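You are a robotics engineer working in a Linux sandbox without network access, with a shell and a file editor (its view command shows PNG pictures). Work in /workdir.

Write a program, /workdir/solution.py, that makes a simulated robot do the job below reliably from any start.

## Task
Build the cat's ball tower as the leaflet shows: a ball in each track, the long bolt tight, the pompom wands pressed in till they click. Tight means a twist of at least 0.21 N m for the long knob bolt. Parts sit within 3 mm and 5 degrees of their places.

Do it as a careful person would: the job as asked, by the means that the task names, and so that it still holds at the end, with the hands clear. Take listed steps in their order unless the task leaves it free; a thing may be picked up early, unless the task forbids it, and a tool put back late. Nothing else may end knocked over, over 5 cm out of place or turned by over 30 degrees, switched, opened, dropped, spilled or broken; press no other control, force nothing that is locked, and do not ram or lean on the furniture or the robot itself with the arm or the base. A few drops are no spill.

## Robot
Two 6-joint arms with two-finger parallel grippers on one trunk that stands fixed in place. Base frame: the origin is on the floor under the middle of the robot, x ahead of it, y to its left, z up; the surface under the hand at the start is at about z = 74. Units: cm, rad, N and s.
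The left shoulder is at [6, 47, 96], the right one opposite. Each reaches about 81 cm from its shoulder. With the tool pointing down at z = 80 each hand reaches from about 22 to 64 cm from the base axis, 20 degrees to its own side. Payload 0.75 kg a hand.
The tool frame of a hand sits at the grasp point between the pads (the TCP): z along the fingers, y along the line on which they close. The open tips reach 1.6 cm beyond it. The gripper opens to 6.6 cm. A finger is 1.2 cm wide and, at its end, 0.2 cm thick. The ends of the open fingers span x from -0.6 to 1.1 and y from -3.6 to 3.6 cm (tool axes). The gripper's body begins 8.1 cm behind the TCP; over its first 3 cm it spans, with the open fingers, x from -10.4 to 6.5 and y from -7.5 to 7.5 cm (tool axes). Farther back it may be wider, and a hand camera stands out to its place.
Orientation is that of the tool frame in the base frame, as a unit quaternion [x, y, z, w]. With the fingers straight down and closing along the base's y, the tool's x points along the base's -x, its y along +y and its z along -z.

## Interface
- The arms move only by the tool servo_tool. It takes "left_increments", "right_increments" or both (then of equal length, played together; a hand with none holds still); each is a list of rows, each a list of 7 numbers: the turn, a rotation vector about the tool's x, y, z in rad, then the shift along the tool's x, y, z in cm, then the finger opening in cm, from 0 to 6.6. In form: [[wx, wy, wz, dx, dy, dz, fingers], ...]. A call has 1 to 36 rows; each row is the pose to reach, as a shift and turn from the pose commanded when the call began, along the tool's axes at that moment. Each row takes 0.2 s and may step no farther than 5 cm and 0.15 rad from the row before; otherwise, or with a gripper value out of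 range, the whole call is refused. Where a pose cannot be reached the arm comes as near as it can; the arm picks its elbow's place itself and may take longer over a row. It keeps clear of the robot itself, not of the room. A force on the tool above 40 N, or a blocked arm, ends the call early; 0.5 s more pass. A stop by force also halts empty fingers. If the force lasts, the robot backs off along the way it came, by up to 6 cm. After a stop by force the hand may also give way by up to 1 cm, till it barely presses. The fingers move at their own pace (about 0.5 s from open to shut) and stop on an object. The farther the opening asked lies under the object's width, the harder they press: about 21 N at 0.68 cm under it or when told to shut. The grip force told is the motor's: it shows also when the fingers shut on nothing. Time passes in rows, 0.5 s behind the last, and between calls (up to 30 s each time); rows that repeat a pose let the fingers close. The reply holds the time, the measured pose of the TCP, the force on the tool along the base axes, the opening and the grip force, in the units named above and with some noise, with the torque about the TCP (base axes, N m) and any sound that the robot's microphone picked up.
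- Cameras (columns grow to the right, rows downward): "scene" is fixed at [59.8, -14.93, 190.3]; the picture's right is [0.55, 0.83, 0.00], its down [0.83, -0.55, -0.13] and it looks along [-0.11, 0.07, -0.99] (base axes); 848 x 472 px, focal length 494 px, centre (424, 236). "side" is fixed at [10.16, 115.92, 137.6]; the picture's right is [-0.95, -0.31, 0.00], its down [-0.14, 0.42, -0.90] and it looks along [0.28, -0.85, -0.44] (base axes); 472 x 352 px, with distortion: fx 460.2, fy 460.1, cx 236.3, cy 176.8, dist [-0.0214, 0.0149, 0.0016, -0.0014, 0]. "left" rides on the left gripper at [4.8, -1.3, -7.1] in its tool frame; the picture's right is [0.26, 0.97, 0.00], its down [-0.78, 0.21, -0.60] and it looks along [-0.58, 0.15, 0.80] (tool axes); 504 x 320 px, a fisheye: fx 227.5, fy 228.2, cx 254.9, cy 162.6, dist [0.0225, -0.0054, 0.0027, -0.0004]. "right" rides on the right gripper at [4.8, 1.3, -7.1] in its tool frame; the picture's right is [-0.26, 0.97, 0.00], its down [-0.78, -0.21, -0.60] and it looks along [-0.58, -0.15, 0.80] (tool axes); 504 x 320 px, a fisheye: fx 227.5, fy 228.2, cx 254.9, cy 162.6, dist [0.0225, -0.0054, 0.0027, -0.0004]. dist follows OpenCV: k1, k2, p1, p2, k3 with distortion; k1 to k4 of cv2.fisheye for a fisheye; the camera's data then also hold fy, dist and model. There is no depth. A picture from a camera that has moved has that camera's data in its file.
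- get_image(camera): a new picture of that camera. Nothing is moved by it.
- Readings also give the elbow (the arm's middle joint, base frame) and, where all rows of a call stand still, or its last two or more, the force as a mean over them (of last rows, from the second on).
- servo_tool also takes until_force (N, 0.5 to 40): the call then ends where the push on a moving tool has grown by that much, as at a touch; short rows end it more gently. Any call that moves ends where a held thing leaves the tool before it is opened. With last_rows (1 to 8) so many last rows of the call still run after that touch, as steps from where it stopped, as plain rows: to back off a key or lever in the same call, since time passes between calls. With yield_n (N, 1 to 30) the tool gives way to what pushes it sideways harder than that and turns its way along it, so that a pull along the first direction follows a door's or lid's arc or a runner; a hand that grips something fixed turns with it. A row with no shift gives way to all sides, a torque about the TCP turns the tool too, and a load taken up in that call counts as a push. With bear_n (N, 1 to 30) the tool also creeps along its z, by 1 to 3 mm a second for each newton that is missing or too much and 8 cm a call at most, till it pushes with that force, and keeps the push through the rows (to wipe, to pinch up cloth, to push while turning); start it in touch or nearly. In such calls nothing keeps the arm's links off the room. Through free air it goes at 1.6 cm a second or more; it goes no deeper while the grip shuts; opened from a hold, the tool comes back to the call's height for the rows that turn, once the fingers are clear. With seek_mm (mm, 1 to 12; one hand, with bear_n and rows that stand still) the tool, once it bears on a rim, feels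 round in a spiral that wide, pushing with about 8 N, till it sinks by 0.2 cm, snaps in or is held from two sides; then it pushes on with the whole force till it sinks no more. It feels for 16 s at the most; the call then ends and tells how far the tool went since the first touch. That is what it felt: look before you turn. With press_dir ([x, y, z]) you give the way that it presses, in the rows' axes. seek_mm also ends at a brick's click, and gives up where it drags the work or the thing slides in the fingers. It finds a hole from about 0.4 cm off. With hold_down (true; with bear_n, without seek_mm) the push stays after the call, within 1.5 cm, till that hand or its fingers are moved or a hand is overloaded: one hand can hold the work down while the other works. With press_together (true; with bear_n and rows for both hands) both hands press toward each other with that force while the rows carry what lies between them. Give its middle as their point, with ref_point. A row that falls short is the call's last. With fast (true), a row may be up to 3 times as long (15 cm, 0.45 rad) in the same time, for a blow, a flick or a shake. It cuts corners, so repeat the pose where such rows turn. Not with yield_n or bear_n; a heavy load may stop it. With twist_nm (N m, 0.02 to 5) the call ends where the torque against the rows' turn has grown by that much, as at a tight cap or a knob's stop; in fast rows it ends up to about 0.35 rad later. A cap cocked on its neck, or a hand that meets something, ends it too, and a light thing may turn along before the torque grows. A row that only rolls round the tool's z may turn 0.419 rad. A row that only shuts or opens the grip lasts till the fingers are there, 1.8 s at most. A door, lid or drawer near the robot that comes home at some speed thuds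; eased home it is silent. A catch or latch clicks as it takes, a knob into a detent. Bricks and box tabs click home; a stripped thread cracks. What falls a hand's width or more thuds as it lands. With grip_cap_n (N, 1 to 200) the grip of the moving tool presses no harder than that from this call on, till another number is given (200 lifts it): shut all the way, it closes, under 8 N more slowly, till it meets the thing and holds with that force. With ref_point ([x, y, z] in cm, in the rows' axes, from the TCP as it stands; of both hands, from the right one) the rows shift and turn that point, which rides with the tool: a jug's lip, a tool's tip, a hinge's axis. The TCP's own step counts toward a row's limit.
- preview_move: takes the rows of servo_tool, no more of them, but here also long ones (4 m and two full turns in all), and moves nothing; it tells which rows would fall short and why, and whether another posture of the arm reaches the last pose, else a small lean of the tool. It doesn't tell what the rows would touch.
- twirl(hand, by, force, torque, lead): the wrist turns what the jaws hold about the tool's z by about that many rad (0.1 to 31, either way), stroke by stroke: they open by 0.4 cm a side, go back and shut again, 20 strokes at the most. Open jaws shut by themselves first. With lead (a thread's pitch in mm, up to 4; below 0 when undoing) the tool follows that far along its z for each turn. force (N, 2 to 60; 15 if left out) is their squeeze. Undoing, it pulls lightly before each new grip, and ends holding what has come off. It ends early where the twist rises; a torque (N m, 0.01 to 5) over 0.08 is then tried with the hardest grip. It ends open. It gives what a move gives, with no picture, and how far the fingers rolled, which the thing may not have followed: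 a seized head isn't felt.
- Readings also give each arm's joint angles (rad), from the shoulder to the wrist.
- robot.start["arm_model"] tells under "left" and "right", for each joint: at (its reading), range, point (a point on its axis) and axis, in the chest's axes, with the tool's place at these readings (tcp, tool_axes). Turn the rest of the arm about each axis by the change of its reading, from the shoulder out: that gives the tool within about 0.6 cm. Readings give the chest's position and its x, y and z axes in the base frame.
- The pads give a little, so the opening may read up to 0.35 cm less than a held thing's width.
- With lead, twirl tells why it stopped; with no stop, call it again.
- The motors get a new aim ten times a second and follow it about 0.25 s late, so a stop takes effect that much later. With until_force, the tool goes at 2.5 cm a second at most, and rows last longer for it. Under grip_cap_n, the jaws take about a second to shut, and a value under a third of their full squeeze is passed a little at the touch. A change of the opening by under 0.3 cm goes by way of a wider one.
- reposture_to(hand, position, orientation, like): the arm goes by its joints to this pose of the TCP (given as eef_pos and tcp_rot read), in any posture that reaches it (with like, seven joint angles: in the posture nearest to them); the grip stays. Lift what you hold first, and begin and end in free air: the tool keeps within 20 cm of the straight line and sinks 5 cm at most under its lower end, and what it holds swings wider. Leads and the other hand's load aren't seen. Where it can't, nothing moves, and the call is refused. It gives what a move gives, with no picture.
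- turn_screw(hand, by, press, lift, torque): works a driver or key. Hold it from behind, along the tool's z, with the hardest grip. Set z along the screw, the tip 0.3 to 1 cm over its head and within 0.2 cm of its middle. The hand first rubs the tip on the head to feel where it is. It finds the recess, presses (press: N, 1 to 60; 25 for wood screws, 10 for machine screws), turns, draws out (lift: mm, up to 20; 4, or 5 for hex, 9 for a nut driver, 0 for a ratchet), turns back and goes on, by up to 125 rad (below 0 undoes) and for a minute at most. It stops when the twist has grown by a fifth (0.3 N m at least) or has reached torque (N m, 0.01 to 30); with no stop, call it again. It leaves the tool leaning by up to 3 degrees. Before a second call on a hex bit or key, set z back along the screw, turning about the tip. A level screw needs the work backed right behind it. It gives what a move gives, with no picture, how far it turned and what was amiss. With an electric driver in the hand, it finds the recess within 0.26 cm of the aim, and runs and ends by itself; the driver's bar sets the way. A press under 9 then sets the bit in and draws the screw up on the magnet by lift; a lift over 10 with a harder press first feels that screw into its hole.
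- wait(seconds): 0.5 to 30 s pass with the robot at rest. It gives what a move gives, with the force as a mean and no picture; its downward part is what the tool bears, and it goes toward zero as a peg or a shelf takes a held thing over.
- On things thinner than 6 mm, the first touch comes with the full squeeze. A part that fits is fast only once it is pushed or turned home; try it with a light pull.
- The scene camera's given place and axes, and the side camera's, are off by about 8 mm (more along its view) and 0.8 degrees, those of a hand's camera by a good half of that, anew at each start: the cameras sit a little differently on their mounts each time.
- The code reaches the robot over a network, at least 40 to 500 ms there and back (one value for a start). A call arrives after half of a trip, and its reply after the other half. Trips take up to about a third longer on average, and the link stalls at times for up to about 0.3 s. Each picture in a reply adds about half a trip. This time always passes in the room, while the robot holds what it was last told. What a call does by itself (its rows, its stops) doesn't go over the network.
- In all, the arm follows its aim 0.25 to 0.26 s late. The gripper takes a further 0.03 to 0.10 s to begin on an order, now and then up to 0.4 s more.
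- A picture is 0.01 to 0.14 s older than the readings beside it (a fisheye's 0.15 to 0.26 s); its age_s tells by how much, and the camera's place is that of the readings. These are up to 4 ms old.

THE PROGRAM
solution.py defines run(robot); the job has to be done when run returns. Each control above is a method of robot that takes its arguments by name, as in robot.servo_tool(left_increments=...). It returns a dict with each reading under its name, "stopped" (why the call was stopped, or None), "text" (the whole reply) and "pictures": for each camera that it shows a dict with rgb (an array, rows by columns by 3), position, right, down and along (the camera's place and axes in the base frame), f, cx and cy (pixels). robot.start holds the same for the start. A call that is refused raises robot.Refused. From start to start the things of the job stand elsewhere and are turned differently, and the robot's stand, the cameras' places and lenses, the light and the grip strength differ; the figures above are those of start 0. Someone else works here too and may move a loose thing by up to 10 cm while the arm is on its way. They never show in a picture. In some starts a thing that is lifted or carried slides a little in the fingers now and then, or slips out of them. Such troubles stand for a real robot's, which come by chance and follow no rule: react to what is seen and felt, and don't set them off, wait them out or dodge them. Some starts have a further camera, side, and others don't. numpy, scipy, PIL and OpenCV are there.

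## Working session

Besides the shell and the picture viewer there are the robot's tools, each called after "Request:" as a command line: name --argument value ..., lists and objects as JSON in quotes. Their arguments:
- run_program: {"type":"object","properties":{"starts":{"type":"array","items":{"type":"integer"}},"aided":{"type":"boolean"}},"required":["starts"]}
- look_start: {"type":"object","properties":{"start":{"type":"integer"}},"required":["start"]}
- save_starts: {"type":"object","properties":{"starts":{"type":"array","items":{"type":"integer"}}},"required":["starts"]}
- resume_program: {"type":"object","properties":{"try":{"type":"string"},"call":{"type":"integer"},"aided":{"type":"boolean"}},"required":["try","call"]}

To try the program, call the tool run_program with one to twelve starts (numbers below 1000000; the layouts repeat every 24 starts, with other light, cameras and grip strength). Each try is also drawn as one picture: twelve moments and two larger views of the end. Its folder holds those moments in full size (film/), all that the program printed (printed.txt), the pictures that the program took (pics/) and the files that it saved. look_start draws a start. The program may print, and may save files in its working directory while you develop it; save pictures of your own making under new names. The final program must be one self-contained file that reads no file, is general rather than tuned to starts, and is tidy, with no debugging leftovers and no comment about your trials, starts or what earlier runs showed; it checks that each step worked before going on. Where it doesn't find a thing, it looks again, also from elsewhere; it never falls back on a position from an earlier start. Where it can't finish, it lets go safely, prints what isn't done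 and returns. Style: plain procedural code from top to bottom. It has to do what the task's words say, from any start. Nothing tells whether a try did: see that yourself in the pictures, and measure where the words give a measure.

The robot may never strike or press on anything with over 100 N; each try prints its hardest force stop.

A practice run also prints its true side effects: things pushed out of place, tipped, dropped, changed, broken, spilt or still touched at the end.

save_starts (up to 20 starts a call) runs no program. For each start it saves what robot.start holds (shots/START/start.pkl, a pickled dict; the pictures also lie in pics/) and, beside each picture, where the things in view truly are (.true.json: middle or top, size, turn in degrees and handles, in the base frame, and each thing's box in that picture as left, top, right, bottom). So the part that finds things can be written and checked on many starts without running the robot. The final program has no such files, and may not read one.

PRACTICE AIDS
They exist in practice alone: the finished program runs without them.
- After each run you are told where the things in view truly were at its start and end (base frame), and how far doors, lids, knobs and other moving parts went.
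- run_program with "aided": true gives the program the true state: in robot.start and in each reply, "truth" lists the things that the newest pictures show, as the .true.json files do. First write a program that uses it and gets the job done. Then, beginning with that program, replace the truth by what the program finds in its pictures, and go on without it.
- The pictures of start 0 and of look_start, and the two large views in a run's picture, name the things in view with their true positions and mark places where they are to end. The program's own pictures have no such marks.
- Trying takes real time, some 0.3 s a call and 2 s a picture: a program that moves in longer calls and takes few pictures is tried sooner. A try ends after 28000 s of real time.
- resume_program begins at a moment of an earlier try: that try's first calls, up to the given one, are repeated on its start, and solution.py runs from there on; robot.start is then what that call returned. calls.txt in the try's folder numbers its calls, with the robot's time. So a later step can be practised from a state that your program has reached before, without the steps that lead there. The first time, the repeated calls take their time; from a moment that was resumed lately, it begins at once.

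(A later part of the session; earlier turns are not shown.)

```bash
cd /workdir && cat src/c_vision.py src/d_find.py
```

```text
# ---------------------------------------------------------------- cameras

def project(cam, points):
    x, y, z = np.moveaxis((np.asarray(points, float) - cam["T"][:3, 3]) @ cam["T"][:3, :3], -1, 0)
    if cam["model"] == "fisheye":
        r = np.maximum(np.hypot(x, y), 1e-9)
        t = np.arctan2(r, z)
        k, s = cam["dist"], np.minimum(t * t, 3.0)
        scale = t * (1 + s * (k[0] + s * (k[1] + s * (k[2] + s * k[3])))) / r
        a, b = x * scale, y * scale
    else:
        a, b = x / np.maximum(z, 1e-3), y / np.maximum(z, 1e-3)
        if cam["model"] == "radial":
            k1, k2, p1, p2, k3 = cam["dist"]
            s = a * a + b * b
            g = 1 + s * (k1 + s * (k2 + s * k3))
            a, b = a * g + 2 * p1 * a * b + p2 * (s + 2 * a * a), b * g + p1 * (s + 2 * b * b) + 2 * p2 * a * b
    K = cam["K"]
    return np.stack([K[0, 0] * a + K[0, 2], K[1, 1] * b + K[1, 2]], -1)


def ray(cam, pixel):
    undistort = cv2.fisheye.undistortPoints if cam["model"] == "fisheye" else cv2.undistortPoints
    a, b = undistort(np.array([[pixel]], float), cam["K"], cam["dist"])[0, 0]
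    return cam["T"][:3, :3] @ unit([a, b, 1.0])


def at_height(cam, pixel, z):
    eye, way = cam["T"][:3, 3], ray(cam, pixel)
    return eye + way * (z - eye[2]) / min(way[2], -1e-3)


def camera(picture):
    axes = np.array([picture["right"], picture["down"], picture["along"]], float).T
    K = np.array([[picture["f"], 0, picture["cx"]], [0, picture.get("fy", picture["f"]), picture["cy"]], [0, 0, 1]], float)
    rgb = np.asarray(picture["rgb"]).astype(np.float32)
    return {"T": pose(picture["position"], Rotation.from_matrix(axes).as_matrix()), "K": K,
            "dist": np.array(picture.get("dist", np.zeros(5)), float), "model": picture.get("model"),
            "rgb": cv2.GaussianBlur(rgb, (0, 0), 0.6), "free": np.ones(rgb.shape[:2], np.float32), "cues": {}}


def sample(image, pixels):
    pixels = np.asarray(pixels, np.float32)
    flat = pixels.reshape(-1, pixels.shape[-2], 2)
    values = cv2.remap(image, flat[..., 0], flat[..., 1], cv2.INTER_LINEAR)
    return values.reshape(pixels.shape[:-1] + image.shape[2:])


def cue(cam, name):
    """A picture that is higher on one kind of surface than beside it, by about 1 or more."""
    if name not in cam["cues"]:
        r, g, b = np.moveaxis(cam["rgb"], -1, 0)
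        total = r + g + b + 25
        if name == "teal":
            value = np.clip((g - r) / total, -0.1, 0.2) / 0.12
        elif name == "orange":
            value = np.maximum(1.5 * r - g - 0.5 * b - 1.5 * np.maximum(r + b - 2.5 * g, 0), 0) / total ** 0.5 / 1.6
        elif name == "yellow":
            value = (2 * g - b - r) / total / 0.1
        elif name == "red":
            value = np.maximum(r - g - 1.5 * np.maximum(g - b, 0), 0) / total / 0.15
        elif name == "pink":
            value = np.minimum(r - g, 1.5 * (b - g) + 0.3 * (r - g)) / total / 0.1
        elif name == "white":
            value = np.minimum(np.minimum(r, g), b) / (total + 40) / 0.07
        elif name == "steel":
            value = (cam["rgb"].min(2) + 10) / (cam["rgb"].max(2) + 30) / 0.2
        elif name == "dark":
            value = -np.log(cam["rgb"].max(2) + 40) / 0.45
        elif name == "bright":
            value = np.log(total) / 0.15
        else:
            value = 0 * total
        cam["cues"][name] = value.astype(np.float32)
    return cam["cues"][name]


# ---------------------------------------------------------------- outlines
# An outline is a list of edges (points, tangents, outward directions, cue, farthest search in cm).

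COLOURS = {"base": "teal", "wide": "orange", "narrow": "yellow", "roof": "teal"}


def circle(centre, radius, count, cue_name, reach):
    out = level(np.arange(count) * 2 * np.pi / count)
    return np.asarray(centre) + radius * out, np.cross(UP, out), out, cue_name, reach


def sphere_edge(centre, radius, eye, cue_name):
    distance = length(eye - centre)
    toward = (eye - centre) / distance
    out = level(np.arange(32) * np.pi / 16) @ swing(UP, toward).T
    sine = min(radius / distance, 0.99)
    return centre + radius * (sine * toward + np.sqrt(1 - sine ** 2) * out), np.cross(toward, out), out, cue_name, radius


def pierces(eye, points, cylinder, before=np.inf):
    """Which sight lines through the points meet the cylinder, up to so many times the point's distance."""
    radius, bottom, top = cylinder
    way = points - eye
    a = np.maximum((way[:, :2] ** 2).sum(1), 1e-12)
    b = way[:, :2] @ eye[:2]
    square = b * b - a * (eye[:2] @ eye[:2] - radius ** 2)
    root = np.sqrt(np.maximum(square, 0))
    rise = np.where(np.abs(way[:, 2]) < 1e-9, 1e-9, way[:, 2])
    ends = np.sort([(bottom - eye[2]) / rise, (top - eye[2]) / rise], 0)
    enter = np.maximum(np.maximum((-b - root) / a, ends[0]), 0)
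    return (square > 0) & (enter < np.minimum(np.minimum((-b + root) / a, ends[1]), before))


def only(edge, keep):
    return edge[0][keep], edge[1][keep], edge[2][keep], edge[3], edge[4]


def cylinder_edges(cylinder, others, eye, cue_name):
    """One of a part's cylinders: its share of the part's contour, and its edges inside that contour."""
    radius, bottom, top = cylinder
    count = 96 if radius > 3 else 28
    out = level(np.arange(count) * 2 * np.pi / count)
    side_seen = out @ eye > radius
    pieces = []
    for z, sign in ((top, 1), (bottom, -1)):
        end_seen = sign * (eye[2] - z) > 0
        rim = out[side_seen | end_seen]
        pieces.append((radius * rim + z * UP, np.cross(UP, rim), rim + sign * UP, (side_seen & end_seen)[side_seen | end_seen]))
    if length(eye[:2]) > radius:
        count = int(min(24, max(2, (top - bottom) / (0.6 if radius > 3 else 0.15))))
        heights = bottom + (top - bottom) * (np.arange(count)[:, None] + 0.5) / count
        for sign in (-1, 1):
            limb = np.tile(level(bearing(eye) + sign * np.arccos(radius / length(eye[:2]))), (count, 1))
            pieces.append((radius * limb + heights * UP, np.tile(UP, (count, 1)), limb, np.zeros(count, bool)))
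    points, tangents, outward, inner = (np.concatenate(part) for part in zip(*pieces))
    seen = np.ones(len(points), bool)
    for other in others:
        if other is not cylinder:
            seen &= ~pierces(eye, points, other, 0.999)
            inner |= pierces(eye, points, other)
    return [only((points, tangents, outward, cue_name, min(radius, 1.5)), seen & ~inner),
            only((points, tangents, outward, "any", 0.12), seen & inner)]


def hole_places(kind):
    return level(np.arange(3) * 2 * np.pi / 3) * (-WAND_RING if kind == "roof" else POST_RING)


def outline(kind, eye, holes=()):
    """The edges that a part shows to an eye, both in the part's own frame."""
    shape = SHAPES[kind]
    if kind == "ball":
        return [sphere_edge(np.zeros(3), BALL, eye, "red")]
    if kind == "post":
        return [edge for cylinder in shape for edge in cylinder_edges(cylinder, shape, eye, "white")]
    if kind == "wand":
        pompom = sphere_edge(POMPOM_HEIGHT * UP, POMPOM, eye, "pink")
        return [edge for cylinder in shape[:2] for edge in cylinder_edges(cylinder, shape, eye, "white")] + [pompom]
    if kind == "bolt":
        return [cylinder_edges(cylinder, shape, eye, name)[0] for cylinder, name in zip(shape, ("steel", "dark"))]
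    if kind == "knob":
        return cylinder_edges(shape[0], [], eye, "dark")
    if kind == "tube":
        return cylinder_edges(shape[0], [], eye, "bright") + [circle(0 * UP, 0.38, 10, "dark", 0.4)]
    radius, bottom, _ = shape[0]
    edges = cylinder_edges((radius, bottom + BEVEL, -BEVEL), shape[1:], eye, COLOURS[kind])[:1]
    if kind == "roof":
        radius, _, top = shape[1]
        edges += [circle(top * UP, radius, 28, "bright", 0.5), circle((top - 0.05) * UP, 0.38, 10, "dark", 0.4)]
    else:
        points, tangents, outward, *rest = circle(0 * UP, radius - RIM, 48, "bright", 0.2)
        edges += [circle(0 * UP, HUB[kind], 64, "bright", 0.8), circle(-0.05 * UP, 0.38, 10, "dark", 0.4),
                  (points, tangents, -outward, *rest)]
    return edges + [circle(hole_places(kind)[i] - 0.05 * UP, 0.52, 12, "dark", 0.5) for i in holes]


def in_picture(cam, T, edge):
    """An edge's pixels, its outward normals there and the pixels per cm."""
    pixels = project(cam, apply(T, edge[0]))
    along = unit(project(cam, apply(T, edge[0] + 0.01 * edge[1])) - pixels)
    sight = edge[0] - apply(inverse(T), cam["T"][:3, 3])
    across = unit(np.cross(edge[1], sight))
    across *= np.sign((across * edge[2]).sum(1))[:, None]
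    normals = np.stack([along[:, 1], -along[:, 0]], 1)
    scale = ((project(cam, apply(T, edge[0] + 0.01 * across)) - pixels) * normals).sum(1) / 0.01
    return pixels, normals * np.sign(scale)[:, None], np.abs(scale)


def edges_for(cam, T, model):
    return [edge for edge in model(apply(inverse(T), cam["T"][:3, 3])) if len(edge[0])]


def match(cam, T, model, shifts, width):
    """How well the outline sits on the picture, from -1 to 1, for each of these shifts of the part."""
    total, seen, count = 0.0, 0.0, 0
    for edge in edges_for(cam, T, model):
        if edge[3] == "any":
            continue
        if len(shifts) > 200:
            edge = only(edge, slice(None, None, 2))
        _, normals, scale = in_picture(cam, T, edge)
        offset = normals * np.clip(scale * min(width, 0.6 * edge[4]), 1.3, 7)[:, None]
        pixels = project(cam, apply(T, edge[0]) + shifts[:, None])
        image = cue(cam, edge[3])
        free = (sample(cam["free"], pixels + offset) > 0.99) & (sample(cam["free"], pixels - offset) > 0.99)
        total = total + (free * np.clip(sample(image, pixels - offset) - sample(image, pixels + offset), -1, 1)).sum(1)
        seen = seen + free.sum(1)
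        count += len(normals)
    return total / (seen + 0.1 * count + 1e-9)


def grid(span, step, heights=(0.0,)):
    line = np.arange(-round(span / step), round(span / step) + 1) * step
    return np.stack(np.meshgrid(line, line, heights), -1).reshape(-1, 3)


def search(cam, T, model, span, step, heights=(0.0,)):
    shifts = grid(span, step, heights)
    return shifted(T, shifts[match(cam, T, model, shifts, step).argmax()])


def edge_strength(cam, pixels, normals):
    """How steeply the colour changes along these normals, and how surely, from 0 to 1, an edge runs across them."""
    if "slopes" not in cam["cues"]:
        colour = cv2.GaussianBlur(cam["rgb"], (0, 0), 0.6) @ np.float32([[0.33, 1.2, 0.4], [0.33, -1.2, 0.4], [0.33, 0, -0.8]])
        cam["cues"]["slopes"] = [cv2.Scharr(colour, cv2.CV_32F, *order, scale=1 / 32) for order in ((1, 0), (0, 1))]
    across, down = (sample(image, pixels) for image in cam["cues"]["slopes"])
    x, y = normals[..., :1], normals[..., 1:]
    steep = length(across * x + down * y)
    return steep, np.clip((1.2 * steep - 1.5 * length(down * x - across * y)) / (steep + 1.5), 0, 1)


def agreement(cam, T, model, shifts):
    """Like match, but only for exact hits, and whatever the colours on either side of the edges are."""
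    total, seen = 0.0, 10.0
    for edge in edges_for(cam, T, model):
        pixels = project(cam, apply(T, edge[0]) + shifts[:, None])
        steep, straight = edge_strength(cam, pixels, in_picture(cam, T, edge)[1])
        free = sample(cam["free"], pixels) > 0.99
        total, seen = total + (free * straight * steep / (steep + 5)).sum(1), seen + free.sum(1)
    return total / seen


def find_edges(cam, T, model, reach, lenience):
    """For each outline point in view: the point, the pixel where its edge is, the normal and the edge's clearness.

    An edge that runs the right way but lacks the expected colours counts as much as the lenience says.
    """
    found = []
    steps = np.arange(-reach - 1.5, reach + 1.51, 0.5)
    for edge in edges_for(cam, T, model):
        if edge[3] == "any" and not lenience:
            continue
        pixels, normals, scale = in_picture(cam, T, edge)
        line = pixels[:, None] + normals[:, None] * steps[:, None]
        inner, outer = line - 1.5 * normals[:, None], line + 1.5 * normals[:, None]
        free = (sample(cam["free"], inner) > 0.99) & (sample(cam["free"], outer) > 0.99)
        steep, straight = edge_strength(cam, line, normals[:, None])
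        steep = ndimage.gaussian_filter1d(steep, 0.8, axis=1)
        image = cue(cam, edge[3])
        coloured = np.clip((sample(image, inner) - sample(image, outer)) * 2 - 0.3, 0, 1)
        clearness = straight * np.maximum(coloured, lenience) if lenience else coloured
        clearness = clearness * free * (steep == ndimage.maximum_filter1d(steep, 7, axis=1))
        clearness *= np.abs(steps) <= np.clip(scale * edge[4], 1.5, reach)[:, None]
        best = (clearness * (steep + 1) ** 0.2 * (1 - 0.35 * (steps / reach) ** 2))[:, 1:-1].argmax(1) + 1
        rows = np.arange(len(best))
        before, top, after = (steep[rows, best + k] for k in (-1, 0, 1))
        between_steps = np.clip(0.25 * (after - before) / np.maximum(2 * top - before - after, 1e-6), -0.25, 0.25)
        hit = line[rows, best] + normals * between_steps[:, None]
        expected = np.full(len(rows), 0.5 if edge[3] == "any" else 1.0)
        found.append([part[free[:, len(steps) // 2]] for part in (edge[0], hit, normals, clearness[rows, best], expected)])
    return [np.concatenate(part) for part in zip(*found)]


def fit(cams, T, model, spread, prior=None, reaches=(8, 5, 3, 2), lenience=0.7):
    """Pulls a part's pose onto its edges in one picture or a list of them. Gives the pose and the share of edges met.

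    The spread says how far the pose may stray from the prior: six deviations, or the inverse of their covariance.
    """
    cams = cams if isinstance(cams, list) else [cams]
    prior = T if prior is None else prior
    stiffness = np.diag(1 / np.asarray(spread, float) ** 2) if np.ndim(spread) == 1 else spread
    for reach in reaches:
        found = [find_edges(cam, T, model, reach, lenience) for cam in cams]
        if min(len(edges[0]) for edges in found) < 8:
            return T, 0.0
        for softness in (2.0, 1.3, 1.0, 1.0):
            system, pull, quality = stiffness, stiffness @ step_to(prior, T), 1.0
            for cam, (points, hits, normals, clearness, expected) in zip(cams, found):
                world = apply(T, points)
                pixels = project(cam, world)
                miss = ((pixels - hits) * normals).sum(1)
                slope = ((project(cam, world + 0.01 * np.eye(3)[:, None]) - pixels) * normals).sum(2).T / 0.01
                jacobian = np.hstack([slope, np.cross(world - T[:3, 3], slope)])
                weight = clearness / (1 + (miss / ((0.4 + 0.25 * reach) * softness)) ** 2) ** 2 / (0.5 * reach) ** 2
                system, pull = system + jacobian.T @ (weight[:, None] * jacobian), pull + jacobian.T @ (weight * miss)
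                met = np.minimum(clearness * (1 + lenience), 1) * (np.abs(miss) < 1.2)
                quality = min(quality, float(met.sum() / (expected.sum() + 3)))
            T = nudged(T, -np.linalg.solve(system, pull))
    return T, quality


def best_of(*fits):
    return max(fits, key=lambda pair: pair[1])


def turn_to_holes(cam, T, kind):
    """Turns a disc's pose about its axis, by 60 degrees at most, onto the holes in the picture."""
    angles = np.arange(-60, 60, 2) * DEG
    patch = np.vstack([0 * UP, 0.3 * level(np.arange(6) * np.pi / 3)])
    places = (hole_places(kind)[:, None] + patch).reshape(-1, 3)
    pixels = project(cam, apply(T, np.array([places @ rot_z(a).T for a in angles])))
    dark, free = sample(cue(cam, "dark"), pixels), sample(cam["free"], pixels) > 0.99
    if not free.any():
        return T, 0.0
    score = ((dark - np.median(dark[free])) * free).mean(1)
    return T @ pose(R=rot_z(angles[score.argmax()])), float(score.max())


def fit_disc(cam, T, kind, span):
    """A bare disc's pose from a rough guess."""
    def rings(eye):
        return outline(kind, eye)

    spread = [3, 3, 1.5, 5 * DEG, 5 * DEG, 1]
    rough = search(cam, T, rings, span, 0.5, (-1.0, 0.0, 1.0))
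    T, _ = fit(cam, rough, rings, spread, reaches=(10, 6, 4, 3))
    T, darkness = turn_to_holes(cam, T, kind)
    T, quality = fit(cam, T, lambda eye: outline(kind, eye, range(3)), spread, reaches=(4, 2, 2))
    return T, quality * (darkness > 0.25)


# ---------------------------------------------------------------- the fingers in the hand's camera

def nominal_mount(hand):
    side = 1 if hand == "right" else -1
    axes = np.array([[-0.2559 * side, 0.9667, 0], [-0.7756, -0.2053 * side, -0.5969], [-0.577, -0.1528 * side, 0.8023]])
    return pose([4.83, 1.29 * side, -7.07], Rotation.from_matrix(axes.T).as_matrix())


def finger_edges(gap):
    corners = [((-2.16, 0.55, -3.76), (-0.25, 0.02, 1.6), (-1, -1, 0), 16),
               ((-0.25, 0.02, 1.6), (0.75, 0.02, 1.6), (0, -1, 1), 6),
               ((0.75, 0.2, 1.6), (1.64, 2.05, -2.76), (1, 1, 0), 12)]
    edges = []
    for side in (-1, 1):
        for start, end, outward, count in corners:
            mirror, way = np.array([1, side, 1]), np.subtract(end, start)
            points = start + way * np.linspace(0, 1, count + 2)[1:-1, None] + [0, gap / 2, 0]
            edges.append((points * mirror, np.tile(unit(way) * mirror, (count, 1)),
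                          np.tile(outward * mirror, (count, 1)), "dark", 0.5))
    return edges


def find_mount(cam, hand, gap):
    """Where the camera really sits on the hand, from where it sees the fingers."""
    cam = dict(cam, T=nominal_mount(hand))
    edges = finger_edges(gap)
    T = search(cam, np.eye(4), lambda eye: edges, 1.5, 0.15, np.arange(-1.5, 1.81, 0.15))
    return inverse(fit(cam, T, lambda eye: edges, [1, 1, 1] + [0.3 * DEG] * 3)[0]) @ cam["T"]


def cover(cam, points, margin=2):
    """Marks as hidden what lies behind the convex hull of these points."""
    hull = cv2.convexHull(np.round(np.clip(project(cam, points), -3000, 3000)).astype(np.int32))
    cv2.fillConvexPoly(cam["free"], hull, 0.0)
    if margin:
        cv2.polylines(cam["free"], [hull], True, 0.0, 2 * margin)


def cover_spheres(cam, spheres, margin):
    eye = cam["T"][:3, 3]
    for *centre, radius in spheres:
        if unit(centre - eye) @ cam["T"][:3, 2] > 0.2:
            cover(cam, sphere_edge(np.array(centre), radius + margin, eye, "")[0], 0)


def cover_part(cam, kind, T, margin=2):
    for radius, bottom, top in SHAPES[kind]:
        heights = np.linspace(bottom, top, 2 + int((top - bottom) / 3.5))
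        rings = [apply(T, circle(z * UP, radius, 48, "", 0)[0]) for z in heights]
        for lower, upper in zip(rings, rings[1:]):
            cover(cam, np.vstack([lower, upper]), margin)


def cover_arm(cam, hand, margin):
    tool, gap = ARMS[hand]["tool"], ARMS[hand]["gap"]
    cover_spheres(cam, np.vstack([placed(tool, hand_spheres(gap)), link_spheres(hand, tool)]), margin)


def cover_fingers(cam, tool, gap):
    for side in (-1, 1):
        rings = [[(x, side * (gap / 2 + y), z) for x in np.linspace(x0, x1, 4) for y in np.linspace(y0, y1, 3)]
                 for z, x0, x1, y0, y1 in FINGER]
        for near, far in zip(rings, rings[1:]):
            cover(cam, apply(tool, near + far), 1)
    rows, columns = np.indices(cam["free"].shape)
    cam["free"][np.hypot(columns - cam["K"][0, 2], rows - cam["K"][1, 2]) > 1.085 * cam["K"][0, 0]] = 0


def look(robot, hand):
    arm = ARMS[hand]
    cam = camera(robot.get_image(camera=hand)["pictures"][hand])
    arm["tool"] = pose(arm["tool"][:3, 3], arm["tilt"] @ (cam["T"] @ inverse(nominal_mount(hand)))[:3, :3])
    cam["T"] = arm["tool"] @ arm["mount"]
    cover_fingers(cam, arm["tool"], arm["gap"])
    keep_look(cam, hand)  # dev
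    return cam


def level_hand(hand, cam, T):
    """Corrects a hand's tilt, and its picture's, by a disc in it that lies level. Gives that disc's corrected pose."""
    arm, turn = ARMS[hand], swing(T[:3, 2], UP)
    T = inverse(cam["T"]) @ T
    arm["tilt"] = turn @ arm["tilt"]
    for name in ("tool", "command"):
        arm[name] = pose(arm[name][:3, 3], turn @ arm[name][:3, :3])
    cam["T"] = arm["tool"] @ arm["mount"]
    note("  tilt", hand, rotvec(arm["tilt"]) / DEG)  # dev
    return cam["T"] @ T


# ---------------------------------------------------------------- finding things

# What stands out on each thing: its cue, its radius, its place on the thing's axis and how much it has to stand out.
MARKS = {"ball": ("red", BALL, 0, 0.25), "wand": ("pink", POMPOM, POMPOM_HEIGHT, 0.35), "bolt": ("dark", 1.2, 0, 0.25),
         "post": ("white", 1.0, 0, 0.2)}
LYING = {"post": (0.8, 0.0), "wand": (1.25, 4 * DEG), "bolt": (1.5, 4 * DEG)}


def top_view(cam, image, area, z, step):
    """A picture laid out on a level plane, and where each of its pixels lies."""
    x, y = np.meshgrid(np.arange(area[0], area[1], step), np.arange(area[2], area[3], step), indexing="ij")
    points = np.stack([x, y, np.full_like(x, z)], -1)
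    return sample(image, project(cam, points)), points


def around(centre, reach):
    return np.array([centre[0] - reach, centre[0] + reach, centre[1] - reach, centre[1] + reach])


def inside(area, point):
    return area[0] <= point[0] <= area[1] and area[2] <= point[1] <= area[3]


def peaks(cam, kind, area, z):
    """The places at this height where a patch of the size of a thing's mark stands out, the clearest first."""
    name, radius, _, least = MARKS[kind]
    padded = area + 2 * radius * np.array([-1, 1, -1, 1])
    view, points = top_view(cam, np.dstack([cue(cam, name) * cam["free"], cam["free"]]), padded, z, radius / 4)
    near, far = (cv2.GaussianBlur(view, (0, 0), sigma) for sigma in (2.0, 5.0))
    contrast = (near[..., 0] - near[..., 1] * far[..., 0] / (far[..., 1] + 1e-6)) / np.maximum(near[..., 1], 0.8)
    top = (contrast > least) & (contrast == ndimage.maximum_filter(contrast, 7))
    return [point for point in points[top][np.argsort(-contrast[top])] if inside(area, point)]


def resting_poses(cam, kind, pixel, ground):
    """The ways in which a thing may rest with its mark on this pixel: one list standing and one lying."""
    mark = MARKS[kind][2] * UP
    ways = []
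    if kind != "bolt":
        ways.append([pose(at_height(cam, pixel, ground - SHAPES[kind][0][1] + mark[2]) - mark)])
    if kind in LYING:
        height, slope = LYING[kind]
        point = at_height(cam, pixel, ground + height)
        turns = [rot_z(heading) @ rot_y(slope - np.pi / 2) for heading in streaks(cam, kind, point)]
        ways.append([pose(point - R @ mark, R) for R in turns])
    return ways


def streaks(cam, kind, point):
    """The two headings along which a lying thing most likely stretches from its mark."""
    name, width, along = {"post": ("white", 1.3, np.linspace(-1.8, 1.8, 7)), "wand": ("white", 1.3, np.linspace(4.8, 7.4, 7)),
                          "bolt": ("steel", 0.75, np.linspace(2, 17, 31))}[kind]
    headings = np.arange(0, 360, 1.5) * DEG
    line = point + (level(headings) - LYING[kind][1] * UP)[:, None] * along[:, None]
    pixels = project(cam, line + width / 3 * np.arange(-5, 6)[:, None, None, None] * level(headings + np.pi / 2)[:, None])
    values, free = sample(cue(cam, name), pixels), sample(cam["free"], pixels).min(0) > 0.99
    ridge = (np.clip(values[3:8] - np.maximum(values[:5], values[6:]), -0.5, 1.2) * free).mean(2).max(0)
    ridge[ridge < ndimage.maximum_filter1d(ridge, 21, mode="wrap")] = -1
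    return headings[np.argsort(-ridge)[:1 if kind == "post" else 2]]


def size_up(cam, kind, pixel, ground):
    """The best resting pose for a thing whose mark shows at this pixel, and how well it fits."""
    def model(eye):
        return outline(kind, eye)

    best = (-1.0, None)
    for poses in resting_poses(cam, kind, pixel, ground):
        for rough in poses:
            tilt = 0.02 if rough[2, 2] < 0.5 else 0.01
            T, quality = fit(cam, search(cam, rough, model, 0.8, 0.2), model, [2, 2, 0.4, tilt, tilt, 0.2],
                                rough, (4, 2), 0)
            best = max(best, ((quality + match(cam, T, model, np.zeros((1, 3)), 0.3)[0]) / 2, T), key=lambda b: b[0])
    return best


def spot_disc(cam, kind, area, z):
    def rings(eye):
        return outline(kind, eye)

    places = top_view(cam, cam["free"], area, z, 0.9)[1].reshape(-1, 3)
    middle = places.mean(0)
    rough = pose(places[match(cam, pose(middle), lambda eye: rings(eye)[:2], places - middle, 0.8).argmax()])
    T, quality = fit(cam, search(cam, rough, rings, 1.5, 0.3), rings, [3, 3, 0.4, 0.02, 0.02, 0.1], None, (6, 4, 2), 0)
    return [((quality + match(cam, T, rings, np.zeros((1, 3)), 0.3)[0]) / 2, turn_to_holes(cam, T, kind)[0])]


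def spot(cam, kind, area, ground=GROUND):
    """All that looks like this kind of thing in a picture: pairs of score and pose, the best first."""
    if kind in DISCS:
        return spot_disc(cam, kind, area, ground - SHAPES[kind][0][1])
    places = peaks(cam, kind, area, ground + (1.5 if kind == "bolt" else MARKS[kind][2] - SHAPES[kind][0][1]))
    seen = [size_up(cam, kind, project(cam, place), ground) for place in places[:25]]
    found = []
    for score, T in sorted(seen, key=lambda pair: -pair[0]):
        if score > 0.15 and all(length(T[:3, 3] - known[:3, 3]) > 1.6 for _, known in found):
            found.append((score, T))
    return found


def spot_bores(cam, area, z):
    """Dark bores in pale wood, as on top of the tray's holders, taken to lie at this height."""
    view, points = top_view(cam, np.dstack([cam["rgb"], cam["free"]]), area, z, 0.15)
    r, g, b, free = np.moveaxis(view, -1, 0)
    bright = np.log(r + g + b + 25)
    wood = np.where((free > 0.99) & (g > 0.68 * r) & (g < r) & (b > 0.35 * r) & (b < 0.9 * r), bright, 0)
    ring = np.abs(np.hypot(*np.indices((9, 9)) - 4) - 4) < 0.5
    depth = (ndimage.percentile_filter(wood, 15, footprint=ring) - bright) * (free > 0.99)
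    top = (depth > 0.15) & (depth == ndimage.maximum_filter(depth, 9))
    return list(zip(points[top], depth[top]))


def spot_leaflet(cam, base):
    """The leaflet's foot: the near side of the large white sheet beyond the base."""
    view, points = top_view(cam, cam["rgb"], around(base + [24, 0, 0], 12) + [0, 0, -20, 20], TABLE, 0.5)
    paper = (view.min(2) > 0.7 * view.max(2)) & (view.min(2) > 70)
    labels, count = ndimage.label(ndimage.binary_opening(ndimage.binary_closing(paper), iterations=2))
    if not count:
        return None
    sheet = points[np.isin(labels, np.flatnonzero(np.bincount(labels.ravel())[1:] > 80) + 1)]
    return np.array([np.percentile(sheet[:, 0], 2), np.median(sheet[:, 1]), TABLE]) if len(sheet) else None
```

```bash
cd /workdir && cat src/e_plan.py
```

```text
# ---------------------------------------------------------------- keeping clear of things
# A thing is a dict of kind, pose T and state: loose, held, built, fixed, or doubtful for a holder of unknown height.

WORLD = {"things": [], "shift": np.zeros(3), "failures": [], "free places": [], "brought": False}
DICE = np.random.default_rng(0)
BRUSH = -0.4


def things(state, kind=None):
    return [thing for thing in WORLD["things"] if thing["state"] == state and kind in (None, thing["kind"])]


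def solids(kind):
    """A thing as hollow cylinders: inner radius, outer radius, bottom, top."""
    if kind in HUB:
        radius, bottom, top = SHAPES[kind][0]
        return [(-9, HUB[kind], bottom, top), (-9, radius, bottom, -GROOVE), (radius - RIM, radius, bottom, top)]
    return [(-9, *cylinder) for cylinder in SHAPES[kind]]


def distance_to(kind, T, spheres):
    local = apply(inverse(T), spheres[..., :3])
    r, z = np.hypot(local[..., 0], local[..., 1]), local[..., 2]
    least = np.inf
    for inner, outer, bottom, top in solids(kind):
        across, along = np.maximum(inner - r, r - outer), np.maximum(bottom - z, z - top)
        gap = np.hypot(np.maximum(across, 0), np.maximum(along, 0)) + np.minimum(np.maximum(across, along), 0)
        least = np.minimum(least, (gap - spheres[..., 3]).min(-1))
    return least


def between(a, b):
    """The least gap between each set of spheres in a and the spheres b."""
    gaps = cdist(a[..., :3].reshape(-1, 3), b[:, :3]) - b[:, 3]
    return (gaps.min(1).reshape(a.shape[:-1]) - a[..., 3]).min(-1)


def part_spheres(kind):
    if kind in DISCS:
        radius, bottom, _ = SHAPES[kind][0]
        centres = np.vstack([circle(bottom / 2 * UP, r, int(3 * r), "", 0)[0] for r in (radius - 1, radius - 4.5)])
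        return np.c_[centres, np.full(len(centres), 1.1)]
    if kind == "ball":
        return np.array([[0, 0, 0, BALL]])
    return np.array([(0, 0, z, radius) for radius, bottom, top in SHAPES[kind]
                     for z in np.linspace(bottom + radius, top - radius, 2 + int(top - bottom))])


def underside(kind, T):
    """The point under a part's middle, level with its lowest point."""
    spheres = placed(T, part_spheres(kind))
    return np.array([*spheres[:, :2].mean(0), (spheres[:, 2] - spheres[:, 3]).min()])


def room_for(hand, tools, gap, skip=None, load=None, partner=False):
    """How far the arm stays from the table, the things and the other arm, for each of these tool poses."""
    body = hand_spheres(gap)
    body[:, 3] += 0.7 * (body[:, 3] > 0)
    if load is not None:
        body = np.vstack([body, placed(load["grip"], part_spheres(load["kind"]))])
    spheres = np.concatenate([placed(tools, body), link_spheres(hand, tools)], -2)
    solid = spheres[0, :, 3] > 0
    room = (spheres[..., 2] - spheres[..., 3] - np.where(solid, BOARD, TABLE - 2)).min(-1)
    low, high = spheres[..., :3].min((0, 1)), spheres[..., :3].max((0, 1))
    for thing in WORLD["things"]:
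        centre, size = thing["T"][:3, 3], np.abs(SHAPES[thing["kind"]]).max()
        if thing is not skip and thing["state"] != "held" and length(centre - np.clip(centre, low, high)) < size + 7:
            gap = distance_to(thing["kind"], thing["T"], spheres)
            room = np.minimum(room, np.maximum(gap - 0.3, 0.2 + 0.03 * gap) if thing["state"] == "doubtful" else gap)
    far = ARMS[other(hand)]
    others = [placed(far["tool"], PALM), link_spheres(other(hand), far["tool"])]
    if not partner:
        others.append(placed(far["tool"], hand_spheres(far["gap"])[::4] + [0, 0, 0, 1]))
        if far["load"]:
            others.append(placed(far["tool"] @ far["load"]["grip"], part_spheres(far["load"]["kind"])))
    return np.minimum(room, between(spheres[:, solid | (np.arange(len(solid)) % 4 == 0)], np.vstack(others)) - 1)


def effort(hand, tools, gap, backs=(), rises=(), **options):
    """A cost for each tool pose, with the ways drawn back and raised from it; infinite where the arm cannot go."""
    flat = tools.reshape(-1, 4, 4)
    stations = np.array([flat] + [drawn_back(flat, back) for back in backs] + [pose(rise * UP) @ flat for rise in rises])
    cost = strain(hand, stations).max(0)
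    room = np.full(len(flat), 3.0)
    for poses in stations:
        alive = np.isfinite(cost) & (room > BRUSH)
        if alive.any():
            room[alive] = np.minimum(room[alive], room_for(hand, poses[alive], gap, **options))
    cost += np.where(room > BRUSH, 1.2 / np.maximum(room, 0.2) - 0.4 + 30 * np.maximum(0.2 - room, 0), np.inf)
    return (cost + 0.15 * (joints(hand, flat)[:, [3, 5]] ** 2).sum(1)).reshape(tools.shape[:-2])


def route(hand, goal, **options):
    """A joint path to the goal, over the lowest height that keeps clear."""
    arm = ARMS[hand]
    best = (np.inf, None)
    for height in (0, 84, 89, 94, 100, 106, 112, 119):
        up, down = (joints(hand, line(T, shifted(T, max(height - T[2, 3], 0) * UP), 10)) for T in (arm["tool"], goal))
        path = np.vstack([up, np.linspace(up[-1], down[-1], 30), down[::-1]])
        path = np.clip(ndimage.uniform_filter1d(np.pad(path, ((2, 2), (0, 0)), "edge"), 5, 0, mode="nearest"), LOWEST, HIGHEST)
        tools = np.array([tool_pose(hand, q) for q in path])
        room = room_for(hand, tools, max(arm["gap"], arm["opening"]), load=arm["load"], **options)
        ends = [room[k] + 0.25 * length(tools[:, :3, 3] - tools[k, :3, 3]) - 0.4 for k in (0, -1)]
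        lack = (np.minimum(np.min(ends, 0), 3.0) - room).max()
        if lack < best[0] - 0.1:
            best = (lack, path)
        if lack <= 0:
            break
    note("route", hand, height, best[0])  # dev
    return best[1]


def travel(robot, hand, goal, **options):
    follow(robot, hand, paced(hand, route(hand, goal, **options), 3.2 if ARMS[hand]["load"] else 4.4))


def park(robot, hand):
    """Folds the arm back over the robot's own bench; with a part in it the hand stays over the table, beside the tower."""
    side, shoulder = 1 if hand == "right" else -1, ARMS[hand]["shoulder"]
    goal = pose(shoulder + [3, 23 * side, 10], aim(82 * DEG * side))
    if ARMS[hand]["load"]:
        point = np.array([*WORLD["middle"][:2], 99]) - [7, 30 * side, 0]
        goal = pose(point, aim(bearing(point - shoulder), 15 * DEG))
    if length(ARMS[hand]["tool"][:3, 3] - goal[:3, 3]) > 3:
        travel(robot, hand, goal)


# ---------------------------------------------------------------- ways to hold a part

HEADINGS = np.arange(36) * 10 * DEG
TURNS = np.array([pose(R=rot_z(heading)) for heading in HEADINGS])
FLIP = pose(R=rot_x(np.pi))
HAND_OVER = 5.0
BOLT_RELEASE = 0.6


def styles(kind):
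    """Ways to hold a part: upside down or not, the pinched point, the lean in degrees, and a cost to fit it so."""
    if kind in HUB:
        return [(0, (0, side * (SHAPES[kind][0][0] - RIM / 2), -0.85), lean, (lean / 22) ** 2)
                for side in (-1, 1) for lean in (-12, 0, 12, 22, 32, 40)]
    if kind == "roof":
        return [(0, (0, 0, 0.8), lean, (lean / 30) ** 2) for lean in (0, 10, 20, 28, 35, 42)]
    if kind == "ball":
        return ([(flip, (0, 0, 0), lean, 0) for flip in (0, 1) for lean in (0, 15, 28, 38, 46, 53, 60)]
                + [(0, (-0.2, 0, 0.25), lean, 4) for lean in (46, 50, 54, 58, 62)])
    if kind == "bolt":
        return [(0, (np.sign(lean) * (0.6 - 0.035 * down), 0, -down), lean,
                 (down / 4) ** 2 + abs(lean - 80) / 40 if down < 7 and lean > 0 else np.inf)
                for down in (3.0, 4.5, 6.0, 8.0, 10.0, 12.0, 14.0) for lean in (55, 68, 80, 92, 104, 116, -70, -90, -110)]
    across = (60, 75, 90, 105, 120, -60, -75, -90, -105, -120)
    if kind == "wand":
        return ([(0, (0, 0, 0.55), lean, ((lean - 33) / 10) ** 2) for lean in (30, 38, 46)]
                + [(0, (0, 0, -0.75), lean, np.inf) for lean in across + (150, -150, 180)])
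    return ([(flip, (0, 0, up), lean, ((lean - 32) / 13) ** 2 + 3 * (up - 0.8))
             for flip in (0, 1) for up in (0.8, 1.1) for lean in (12, 23, 31, 38, 45)]
            + [(flip, (0, 0, 1.05), lean, np.inf) for flip in (0, 1) for lean in across])


def grasps(kind):
    """Tool poses in the part's frame, by style and heading."""
    return np.array([(FLIP if flip else np.eye(4)) @ TURNS @ pinching(point, aim(0, lean * DEG))
                     for flip, point, lean, _ in styles(kind)])


def placings(kind, place, grip):
    """All poses in the tower's frame in which a part is in its place."""
    if kind == "ball":
        turns = np.array([pose(R=aim(heading, lean * DEG) @ grip[:3, :3]) for heading in HEADINGS[::2] for lean in (10, 25, 40)])
        return np.vstack([pose(turn[:3, :3] @ place[:3, 3]) @ turns for turn in TURNS[::3]])
    return place @ (TURNS[::12] if kind in DISCS else TURNS)


def placing_effort(hand, kind, poses, grasp):
    tools = WORLD["tower"] @ poses @ grasp
    if kind == "bolt":
        lowest = BOLT_RELEASE - apply(grasp, PINCH)[2]
        return effort(hand, pose(lowest * UP) @ tools, 1.5, backs=(3,), rises=np.linspace(0, 21.5 - lowest, 5)[1:])
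    cost = effort(hand, tools, WIDTHS[kind] + 0.9, backs=(3,), rises=(5,))
    return cost + 8 * (1 + tools[..., 2, 2]) if kind == "ball" else cost


def fitting_costs(kind, place):
    """For each hand and grasp, the cost of fitting the part with it."""
    table, costs = grasps(kind), {}
    for hand in HANDS:
        costs[hand], known = np.full(table.shape[:2], np.inf), {}
        for k, (_, point, lean, cost) in enumerate(styles(kind)):
            if kind in DISCS:
                costs[hand][k] = cost + np.tile(placing_effort(hand, kind, place, table[k]).reshape(3, 12).min(0), 3)
            elif np.isfinite(cost):
                key, grasp = kind == "ball" or (point, lean), pinching(point, aim(0, lean * DEG))
                if key not in known:
                    known[key] = placing_effort(hand, kind, placings(kind, place, inverse(grasp)), grasp).min()
                costs[hand][k] = cost + known[key]
    return costs


def cost_to_go(costs, hand):
    return np.minimum(costs[hand], min(HAND_OVER + costs[other(hand)].min(), 2 * HAND_OVER + costs[hand].min()))


def best_grasp(hand, thing, costs, chance, near=None):
    """The cheapest way for this hand to take a loose thing: its cost and the tool's pose in the thing's frame."""
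    kind = thing["kind"]
    table = grasps(kind)
    tools = thing["T"] @ table
    dig = underside(kind, thing["T"])[2] - placed(tools, hand_spheres(WIDTHS[kind] + 0.8))[..., 2].min(-1)
    usable = (tools[..., 2, 2] < -0.45) & (np.abs(tools[..., 2, 1]) < 0.66) & (dig < 0.3)
    cost = np.full(usable.shape, np.inf)
    if usable.any():
        cost[usable] = effort(hand, tools[usable], WIDTHS[kind] + 1.0, backs=(2, 5, 9), rises=(5,), skip=thing)
    cost += cost_to_go(costs, hand) + 5 * (1 + tools[..., 2, 2]) + 4 * np.abs(tools[..., 2, 1]) + 6 * np.maximum(dig, 0)
    cost += chance * DICE.random(cost.shape)
    if near is not None:
        cost += np.minimum(3 * np.abs(tools - near)[..., :3, :3].max((-1, -2)), 1)
    best = np.unravel_index(cost.argmin(), cost.shape)
    return cost[best], table[best]


def plan_meeting(giver, costs):
    """Where one hand holds a part out over the table, and the grasp with which the other takes it; or None."""
    taker, thing = other(giver), ARMS[giver]["load"]
    kind, grip = thing["kind"], thing["grip"]
    table, cost = grasps(kind).reshape(-1, 4, 4), cost_to_go(costs, taker).ravel()
    holder = placed(inverse(grip), hand_spheres(ARMS[giver]["gap"]))
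    apart = np.min([between(placed(table, hand_spheres(WIDTHS[kind] + wider)), holder) for wider in (0, 2)], 0)
    cost = np.where(apart > 0.3, cost + 2.5 / np.clip(apart, 0.3, 3), np.inf)
    keep = np.isfinite(cost) & (cost < cost.min() + 4)
    table, cost = table[keep], cost[keep]

    count, tower = 1500, WORLD["tower"][:3, 3]
    near = tower[0] - (8 if kind in DISCS else 15)
    points = DICE.uniform([near, max(tower[1] + 14, -12), 83], [near + 14, 24, 99], (count, 3))
    if kind in DISCS:
        parts = np.array([pose(point, rot_z(DICE.uniform(0, 2 * np.pi))) for point in points])
    else:
        turns = DICE.uniform([-50, 20, -170], [50, 115, 170], (count, 3)) * DEG
        parts = np.array([pinching(point, aim(bearing(point - ARMS[giver]["shoulder"]) + a, b) @ rot_z(c)) @ grip
                          for point, (a, b, c) in zip(points, turns)])
    giving = effort(giver, parts @ inverse(grip), WIDTHS[kind] + 1.5, backs=(5,), load=thing, partner=True)
    giving += 0.12 * (points[:, 2] - 83)
    chosen = np.argsort(giving)[:300]
    tools = parts[chosen, None] @ table
    total = giving[chosen, None] + cost
    rough = total + strain(taker, tools) + 0.15 * (joints(taker, tools)[..., [3, 5]] ** 2).sum(-1)
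    rows, columns = np.unravel_index(np.argsort(rough, None)[:500], rough.shape)
    if not len(rows):
        return None
    total = total[rows, columns] + effort(taker, tools[rows, columns], WIDTHS[kind] + 2.5, backs=(7,), partner=True)
    if not np.isfinite(total.min()):
        return None
    best = total.argmin()
    note("meeting", total[best], parts[chosen[rows[best]]][:3, 3])  # dev
    return parts[chosen[rows[best]]] @ inverse(grip), table[columns[best]]
```

```bash
cd /workdir && cat src/f_map.py
```

```text
# ---------------------------------------------------------------- the map of the table

CONVINCING = {"base": 0.5, "wide": 0.45, "narrow": 0.6, "roof": 0.6, "ball": 0.68, "wand": 0.68, "bolt": 0.55, "post": 0.72}


def part_model(kind):
    return lambda eye: outline(kind, eye, range(3))


def tower_outline(eye):
    """The edges in sight of all that is built, in the base's frame."""
    built = [thing for thing in things("built") if thing["kind"] != "ball"]
    discs = [thing for thing in built if thing["kind"] in DISCS]
    edges = []
    for thing in built:
        kind, place = thing["kind"], thing["place"]
        if kind == "bolt" or kind == "post" and place[2, 3] < discs[-1]["place"][2, 3]:
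            continue
        own = outline(kind, apply(inverse(place), eye), range(3))
        for points, tangents, outward, name, reach in own[:1] if kind in DISCS and thing is not discs[-1] else own:
            edge = apply(place, points), tangents @ place[:3, :3].T, outward @ place[:3, :3].T, name, reach
            edges.append((edge, thing))
    points = np.vstack([edge[0] for edge, _ in edges])
    hidden = np.zeros(len(points), bool)
    for thing in built:
        foreign = np.concatenate([np.full(len(edge[0]), owner is not thing) for edge, owner in edges])
        inward = inverse(thing["place"])
        for radius, bottom, top in SHAPES[thing["kind"]]:
            hidden |= foreign & pierces(apply(inward, eye), apply(inward, points), (radius + 0.08, bottom, top), 1.0)
    parts = np.split(hidden, np.cumsum([len(edge[0]) for edge, _ in edges])[:-1])
    return [only(edge, ~part) for (edge, _), part in zip(edges, parts)]


def move_tower(T):
    WORLD["tower"] = pose([*T[:2, 3], TABLE - SHAPES["base"][0][1]], rot_z(bearing(T[:3, 0])))
    for thing in things("built"):
        thing["T"] = WORLD["tower"] @ thing["place"]


def add_to_tower(kind, place):
    WORLD["things"].append({"kind": kind, "state": "built", "place": place, "T": WORLD["tower"] @ place})


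def shift_map(shift):
    """A close look corrects the whole map, and in part the scene camera's place."""
    shift = np.array([*shift[:2], 0.0])
    WORLD["shift"] = np.clip(WORLD["shift"] + 0.5 * shift, -3.5, 3.5)
    WORLD["tower"] = shifted(WORLD["tower"], shift)
    for thing in WORLD["things"]:
        thing["T"] = shifted(thing["T"], shift)


def turn_tower(cam, T):
    """Turns the tower's pose about its axis onto the holes and pegs in the picture."""
    def model(eye):
        return [edge for edge in tower_outline(eye) if edge[3] in ("dark", "white", "pink")]

    turns = [T @ pose(R=rot_z(angle * DEG)) for angle in range(-60, 61, 4)]
    scores = np.ravel([match(cam, turned, model, np.zeros((1, 3)), 0.25) + np.zeros(1) for turned in turns])
    return turns[scores.argmax()] if scores.max() > scores[15] + 0.15 else T


def see_tower(hand, cam, before=(), still=False):
    """Finds the tower in a hand's picture, near where that hand saw it last, and sets the hand level by it.

    Before it stand parts (kind, pose, margin in pixels). For a hand that has kept still, the tower can only have slid.
    """
    arm, view = ARMS[hand], dict(cam, free=cam["free"].copy())
    for part in before:
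        cover_part(view, *part)
    guess = arm["tower"]
    spread = [0.3, 0.3, 0.002, 1e-4, 1e-4, DEG] if still else [2, 2, 2, DEG, DEG, 4 * DEG]
    T, quality = fit(view, guess, tower_outline, spread)
    if quality < 0.7:
        rough = search(view, guess, tower_outline, 3.5, 0.5, (0.0,) if still else (-0.8, 0.0, 0.8))
        T, quality = best_of((T, quality), fit(view, rough, tower_outline, spread, reaches=(14, 10, 6, 4, 2)))
    if not still:
        T, quality = best_of((T, quality), fit(view, turn_tower(view, T), tower_outline, spread, reaches=(5, 3, 2)))
    keep_fit(cam, "tower", T, quality, guess)  # dev
    if quality < 0.4:
        raise Trouble("the tower is not where it was")
    if not still or length(step_to(guess, T) * [1, 1, 0, 0, 0, 3]) > 0.12:
        arm["tower"] = level_hand(hand, cam, T)


def scene_view(robot, name="scene"):
    cam = camera(robot.get_image(camera=name)["pictures"][name])
    if name == "scene":
        cam["T"] = shifted(cam["T"], WORLD["shift"])
    for hand in HANDS:
        cover_arm(cam, hand, 1.0)
    keep_look(cam, name)  # dev
    return cam


def top_disc():
    return [thing for thing in things("built") if thing["kind"] in DISCS][-1]


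def before_disc(cam, point, among):
    eye = cam["T"][:3, 3]
    return any(pierces(apply(inverse(disc["T"]), eye), apply(inverse(disc["T"]), [point]), SHAPES[disc["kind"]][0])[0]
               for disc in among if disc["kind"] in DISCS)


def over_tower(cam, point):
    return before_disc(cam, point, things("built"))


def has_pompom(cam, T):
    """Tells a wand's foot from a post."""
    return sample(cue(cam, "pink"), project(cam, apply(T, np.outer([-1, 1], POMPOM_HEIGHT * UP)))).max() > 0.7


def loose_in(cam, kind, area):
    """Loose things of a kind in a picture, on the table or left on top of the tower, the likeliest first."""
    top = top_disc()
    found = [pair for pair in spot(cam, kind, area) if not over_tower(cam, pair[1][:3, 3])]
    if kind != "ball":
        reach = 4 if kind in DISCS else SHAPES[top["kind"]][0][0]
        ground = top["T"][2, 3] + (3.5 if kind in DISCS else -GROOVE / 2)
        found += [pair for pair in spot(cam, kind, around(top["T"][:3, 3], reach), ground) if over_tower(cam, pair[1][:3, 3])]
    found = [{"kind": kind, "state": "loose", "T": T, "score": score - 0.25 * (kind == "post" and has_pompom(cam, T))}
             for score, T in found]
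    return sorted(found, key=lambda thing: 0.08 * failures_at(thing) - thing["score"])


def failures_at(thing):
    return sum(kind == thing["kind"] and length((place - thing["T"][:3, 3])[:2]) < 2 for kind, place in WORLD["failures"])


def holders_in(cam, area):
    """The bolt's tall holder in the scene camera's picture or, till it is known, all bores that may be its top."""
    top = BOARD - SHAPES["tube"][0][1]
    if "tube pixel" in WORLD:
        return [{"kind": "tube", "state": "fixed", "T": pose(at_height(cam, WORLD["tube pixel"], top))}]
    near = things("loose", "bolt") + things("loose", "wand") + things("loose", "narrow")
    found = []
    for point, depth in sorted(spot_bores(cam, area, top), key=lambda bore: -bore[1]):
        gaps = [distance_to(thing["kind"], thing["T"], np.array([[*point[:2], BOARD + 1, 0]])) for thing in near]
        if depth > 0.22 and 0.3 < min(gaps, default=0) < 12 and not before_disc(cam, point, WORLD["things"]):
            found.append({"kind": "tube", "state": "doubtful", "T": pose(point)})
    return found


def survey(robot):
    """With both arms out of the way, maps the tower and all loose parts anew."""
    for hand in HANDS:
        park(robot, hand)
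    cam = scene_view(robot)
    for span, step in ((2.5, 0.4), (14, 0.7)):
        rough = search(cam, WORLD["tower"], tower_outline, span, step)
        T, quality = fit(cam, rough, tower_outline, [2, 2, 0.3, 0.01, 0.01, 0.1], reaches=(4, 3, 2))
        if quality > 0.6:
            move_tower(T)
            break
    keep_fit(cam, "tower", T, quality)  # dev
    WORLD["things"] = things("built")
    WORLD["view"] = cam
    middle = WORLD["middle"] + WORLD["shift"]
    WORLD["area"] = area = np.array([middle[0] - 26, middle[0] + 19, middle[1] - 64, middle[1] + 58])
    foot = spot_leaflet(cam, middle)
    if foot is not None:
        WORLD["things"].append({"kind": "leaflet", "state": "fixed", "T": pose(foot, rot_y(-75 * DEG)) @ pose([8, 0, 0])})
    for thing in things("built"):
        if thing["kind"] not in DISCS + ("ball",):
            cover_part(cam, thing["kind"], thing["T"], 1)
    for kind, count in COUNTS.items():
        wanted = count - len(things("built", kind))
        for thing in loose_in(cam, kind, area)[:wanted] if wanted else []:
            if thing["score"] > CONVINCING[kind]:
                WORLD["things"].append(thing)
                keep_fit(cam, kind, thing["T"], thing["score"], quiet=True)  # dev
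                if kind not in DISCS:
                    cover_part(cam, kind, thing["T"], 0)
    WORLD["things"] += holders_in(cam, area)
    note("survey", {k: [int(100 * t["score"]) for t in things("loose", k)] for k in COUNTS}, len(things("doubtful")))  # dev


def look_down(robot, hand, point, distance, lean=5):
    """A picture of a place from above, or None where this hand cannot take one."""
    toward = bearing(point - ARMS[hand]["shoulder"])
    ways = np.array([(turn, each, more) for turn in (0, -30, 30) for each in (5, 15, 25, 35, 45) for more in (0, 6, 12, 18)])
    tools = np.array([drawn_back(pinching(point, aim(toward + turn * DEG, each * DEG)), distance + more)
                      for turn, each, more in ways])
    cost = effort(hand, tools, 6.6) + ((ways[:, 1] - lean) / 30) ** 2 + ways[:, 2] / 3
    if not np.isfinite(cost.min()):
        return None
    park(robot, other(hand))
    ARMS[hand].update(opening=6.6, tower=WORLD["tower"])
    travel(robot, hand, tools[cost.argmin()])
    return look(robot, hand)


def nearest_hand(point):
    return min(HANDS, key=lambda hand: length(point - ARMS[hand]["shoulder"]))


def other_views(robot, area):
    """Pictures of the table from elsewhere: the side camera's if there is one, then the hands' all over it."""
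    if "side" in robot.start["pictures"]:
        yield scene_view(robot, "side"), area
    for y in np.arange(area[2] + 14, area[3] - 8, 18):
        for x in (area[0] + 9, area[1] - 17):
            point = np.array([x, y, GROUND])
            cam = look_down(robot, nearest_hand(point), point, 20)
            if cam is not None:
                yield cam, np.clip(around(point, 18), area[[0, 0, 2, 2]], area[[1, 1, 3, 3]])


def hunt(robot, kind):
    """Looks from elsewhere for a part that the scene camera does not show clearly."""
    for thing in loose_in(WORLD["view"], kind, WORLD["area"])[:1]:
        if thing["score"] > 0.45 and not failures_at(thing):
            WORLD["things"].append(thing)
            return
    for cam, area in other_views(robot, WORLD["area"]):
        for thing in things("built") + things("loose"):
            if thing["kind"] not in DISCS:
                cover_part(cam, thing["kind"], thing["T"], 8)
        for thing in loose_in(cam, kind, area)[:1]:
            if thing["score"] > CONVINCING[kind] - 0.1 and failures_at(thing) < 2:
                WORLD["things"].append(thing)
                return
    raise Trouble(f"no {kind} is to be seen")


def find_holder(robot):
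    """Tells the bolt's tall holder, which the hands must keep clear of, from the low ones that look alike from above."""
    shifts, model = grid(2.5, 0.1), part_model("tube")
    for thing in things("doubtful")[:4]:
        point = thing["T"][:3, 3]
        cam = look_down(robot, nearest_hand(point), point, 9, 20)
        if cam is not None:
            rough = shifted(thing["T"], shifts[agreement(cam, thing["T"], model, shifts).argmax()])
            T, quality = fit(cam, rough, model, [1, 1, 0.5, DEG, DEG, 0.1], reaches=(4, 3, 2))
            keep_fit(cam, "tube", T, quality, thing["T"])  # dev
            if quality > 0.4:
                WORLD["tube pixel"] = project(WORLD["view"], point)
                return


def find_base(robot):
    """Starts the map with the base, which each hand then measures from close by."""
    for hand in HANDS:
        park(robot, hand)
    area = np.array([25.0, 80.0, -60.0, 50.0])
    score, T = spot(scene_view(robot), "base", area, TABLE)[0]
    views = other_views(robot, area)
    while score < CONVINCING["base"]:
        cam, part = next(views, (None, None))
        if cam is None:
            raise Trouble("no base is to be seen")
        score, T = spot(cam, "base", part, TABLE)[0]
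    WORLD.update(things=[], middle=T[:3, 3] - WORLD["shift"])
    move_tower(T)
    add_to_tower("base", np.eye(4))
    survey(robot)
    near = nearest_hand(T[:3, 3])
    for hand in (other(near), near):
        cam = look_down(robot, hand, WORLD["tower"][:3, 3] - 8 * (hand != near) * unit(T[:3, 3] - ARMS[hand]["shoulder"]), 11)
        T, quality = fit_disc(cam, WORLD["tower"], "base", 6) if cam else (None, 0)
        keep_fit(cam, "base", T, quality, WORLD["tower"])  # dev
        if quality < 0.5:
            raise Trouble("the base's holes are not to be seen")
        T = level_hand(hand, cam, T)
    shift_map(T[:3, 3] - WORLD["tower"][:3, 3])
    move_tower(T)
```

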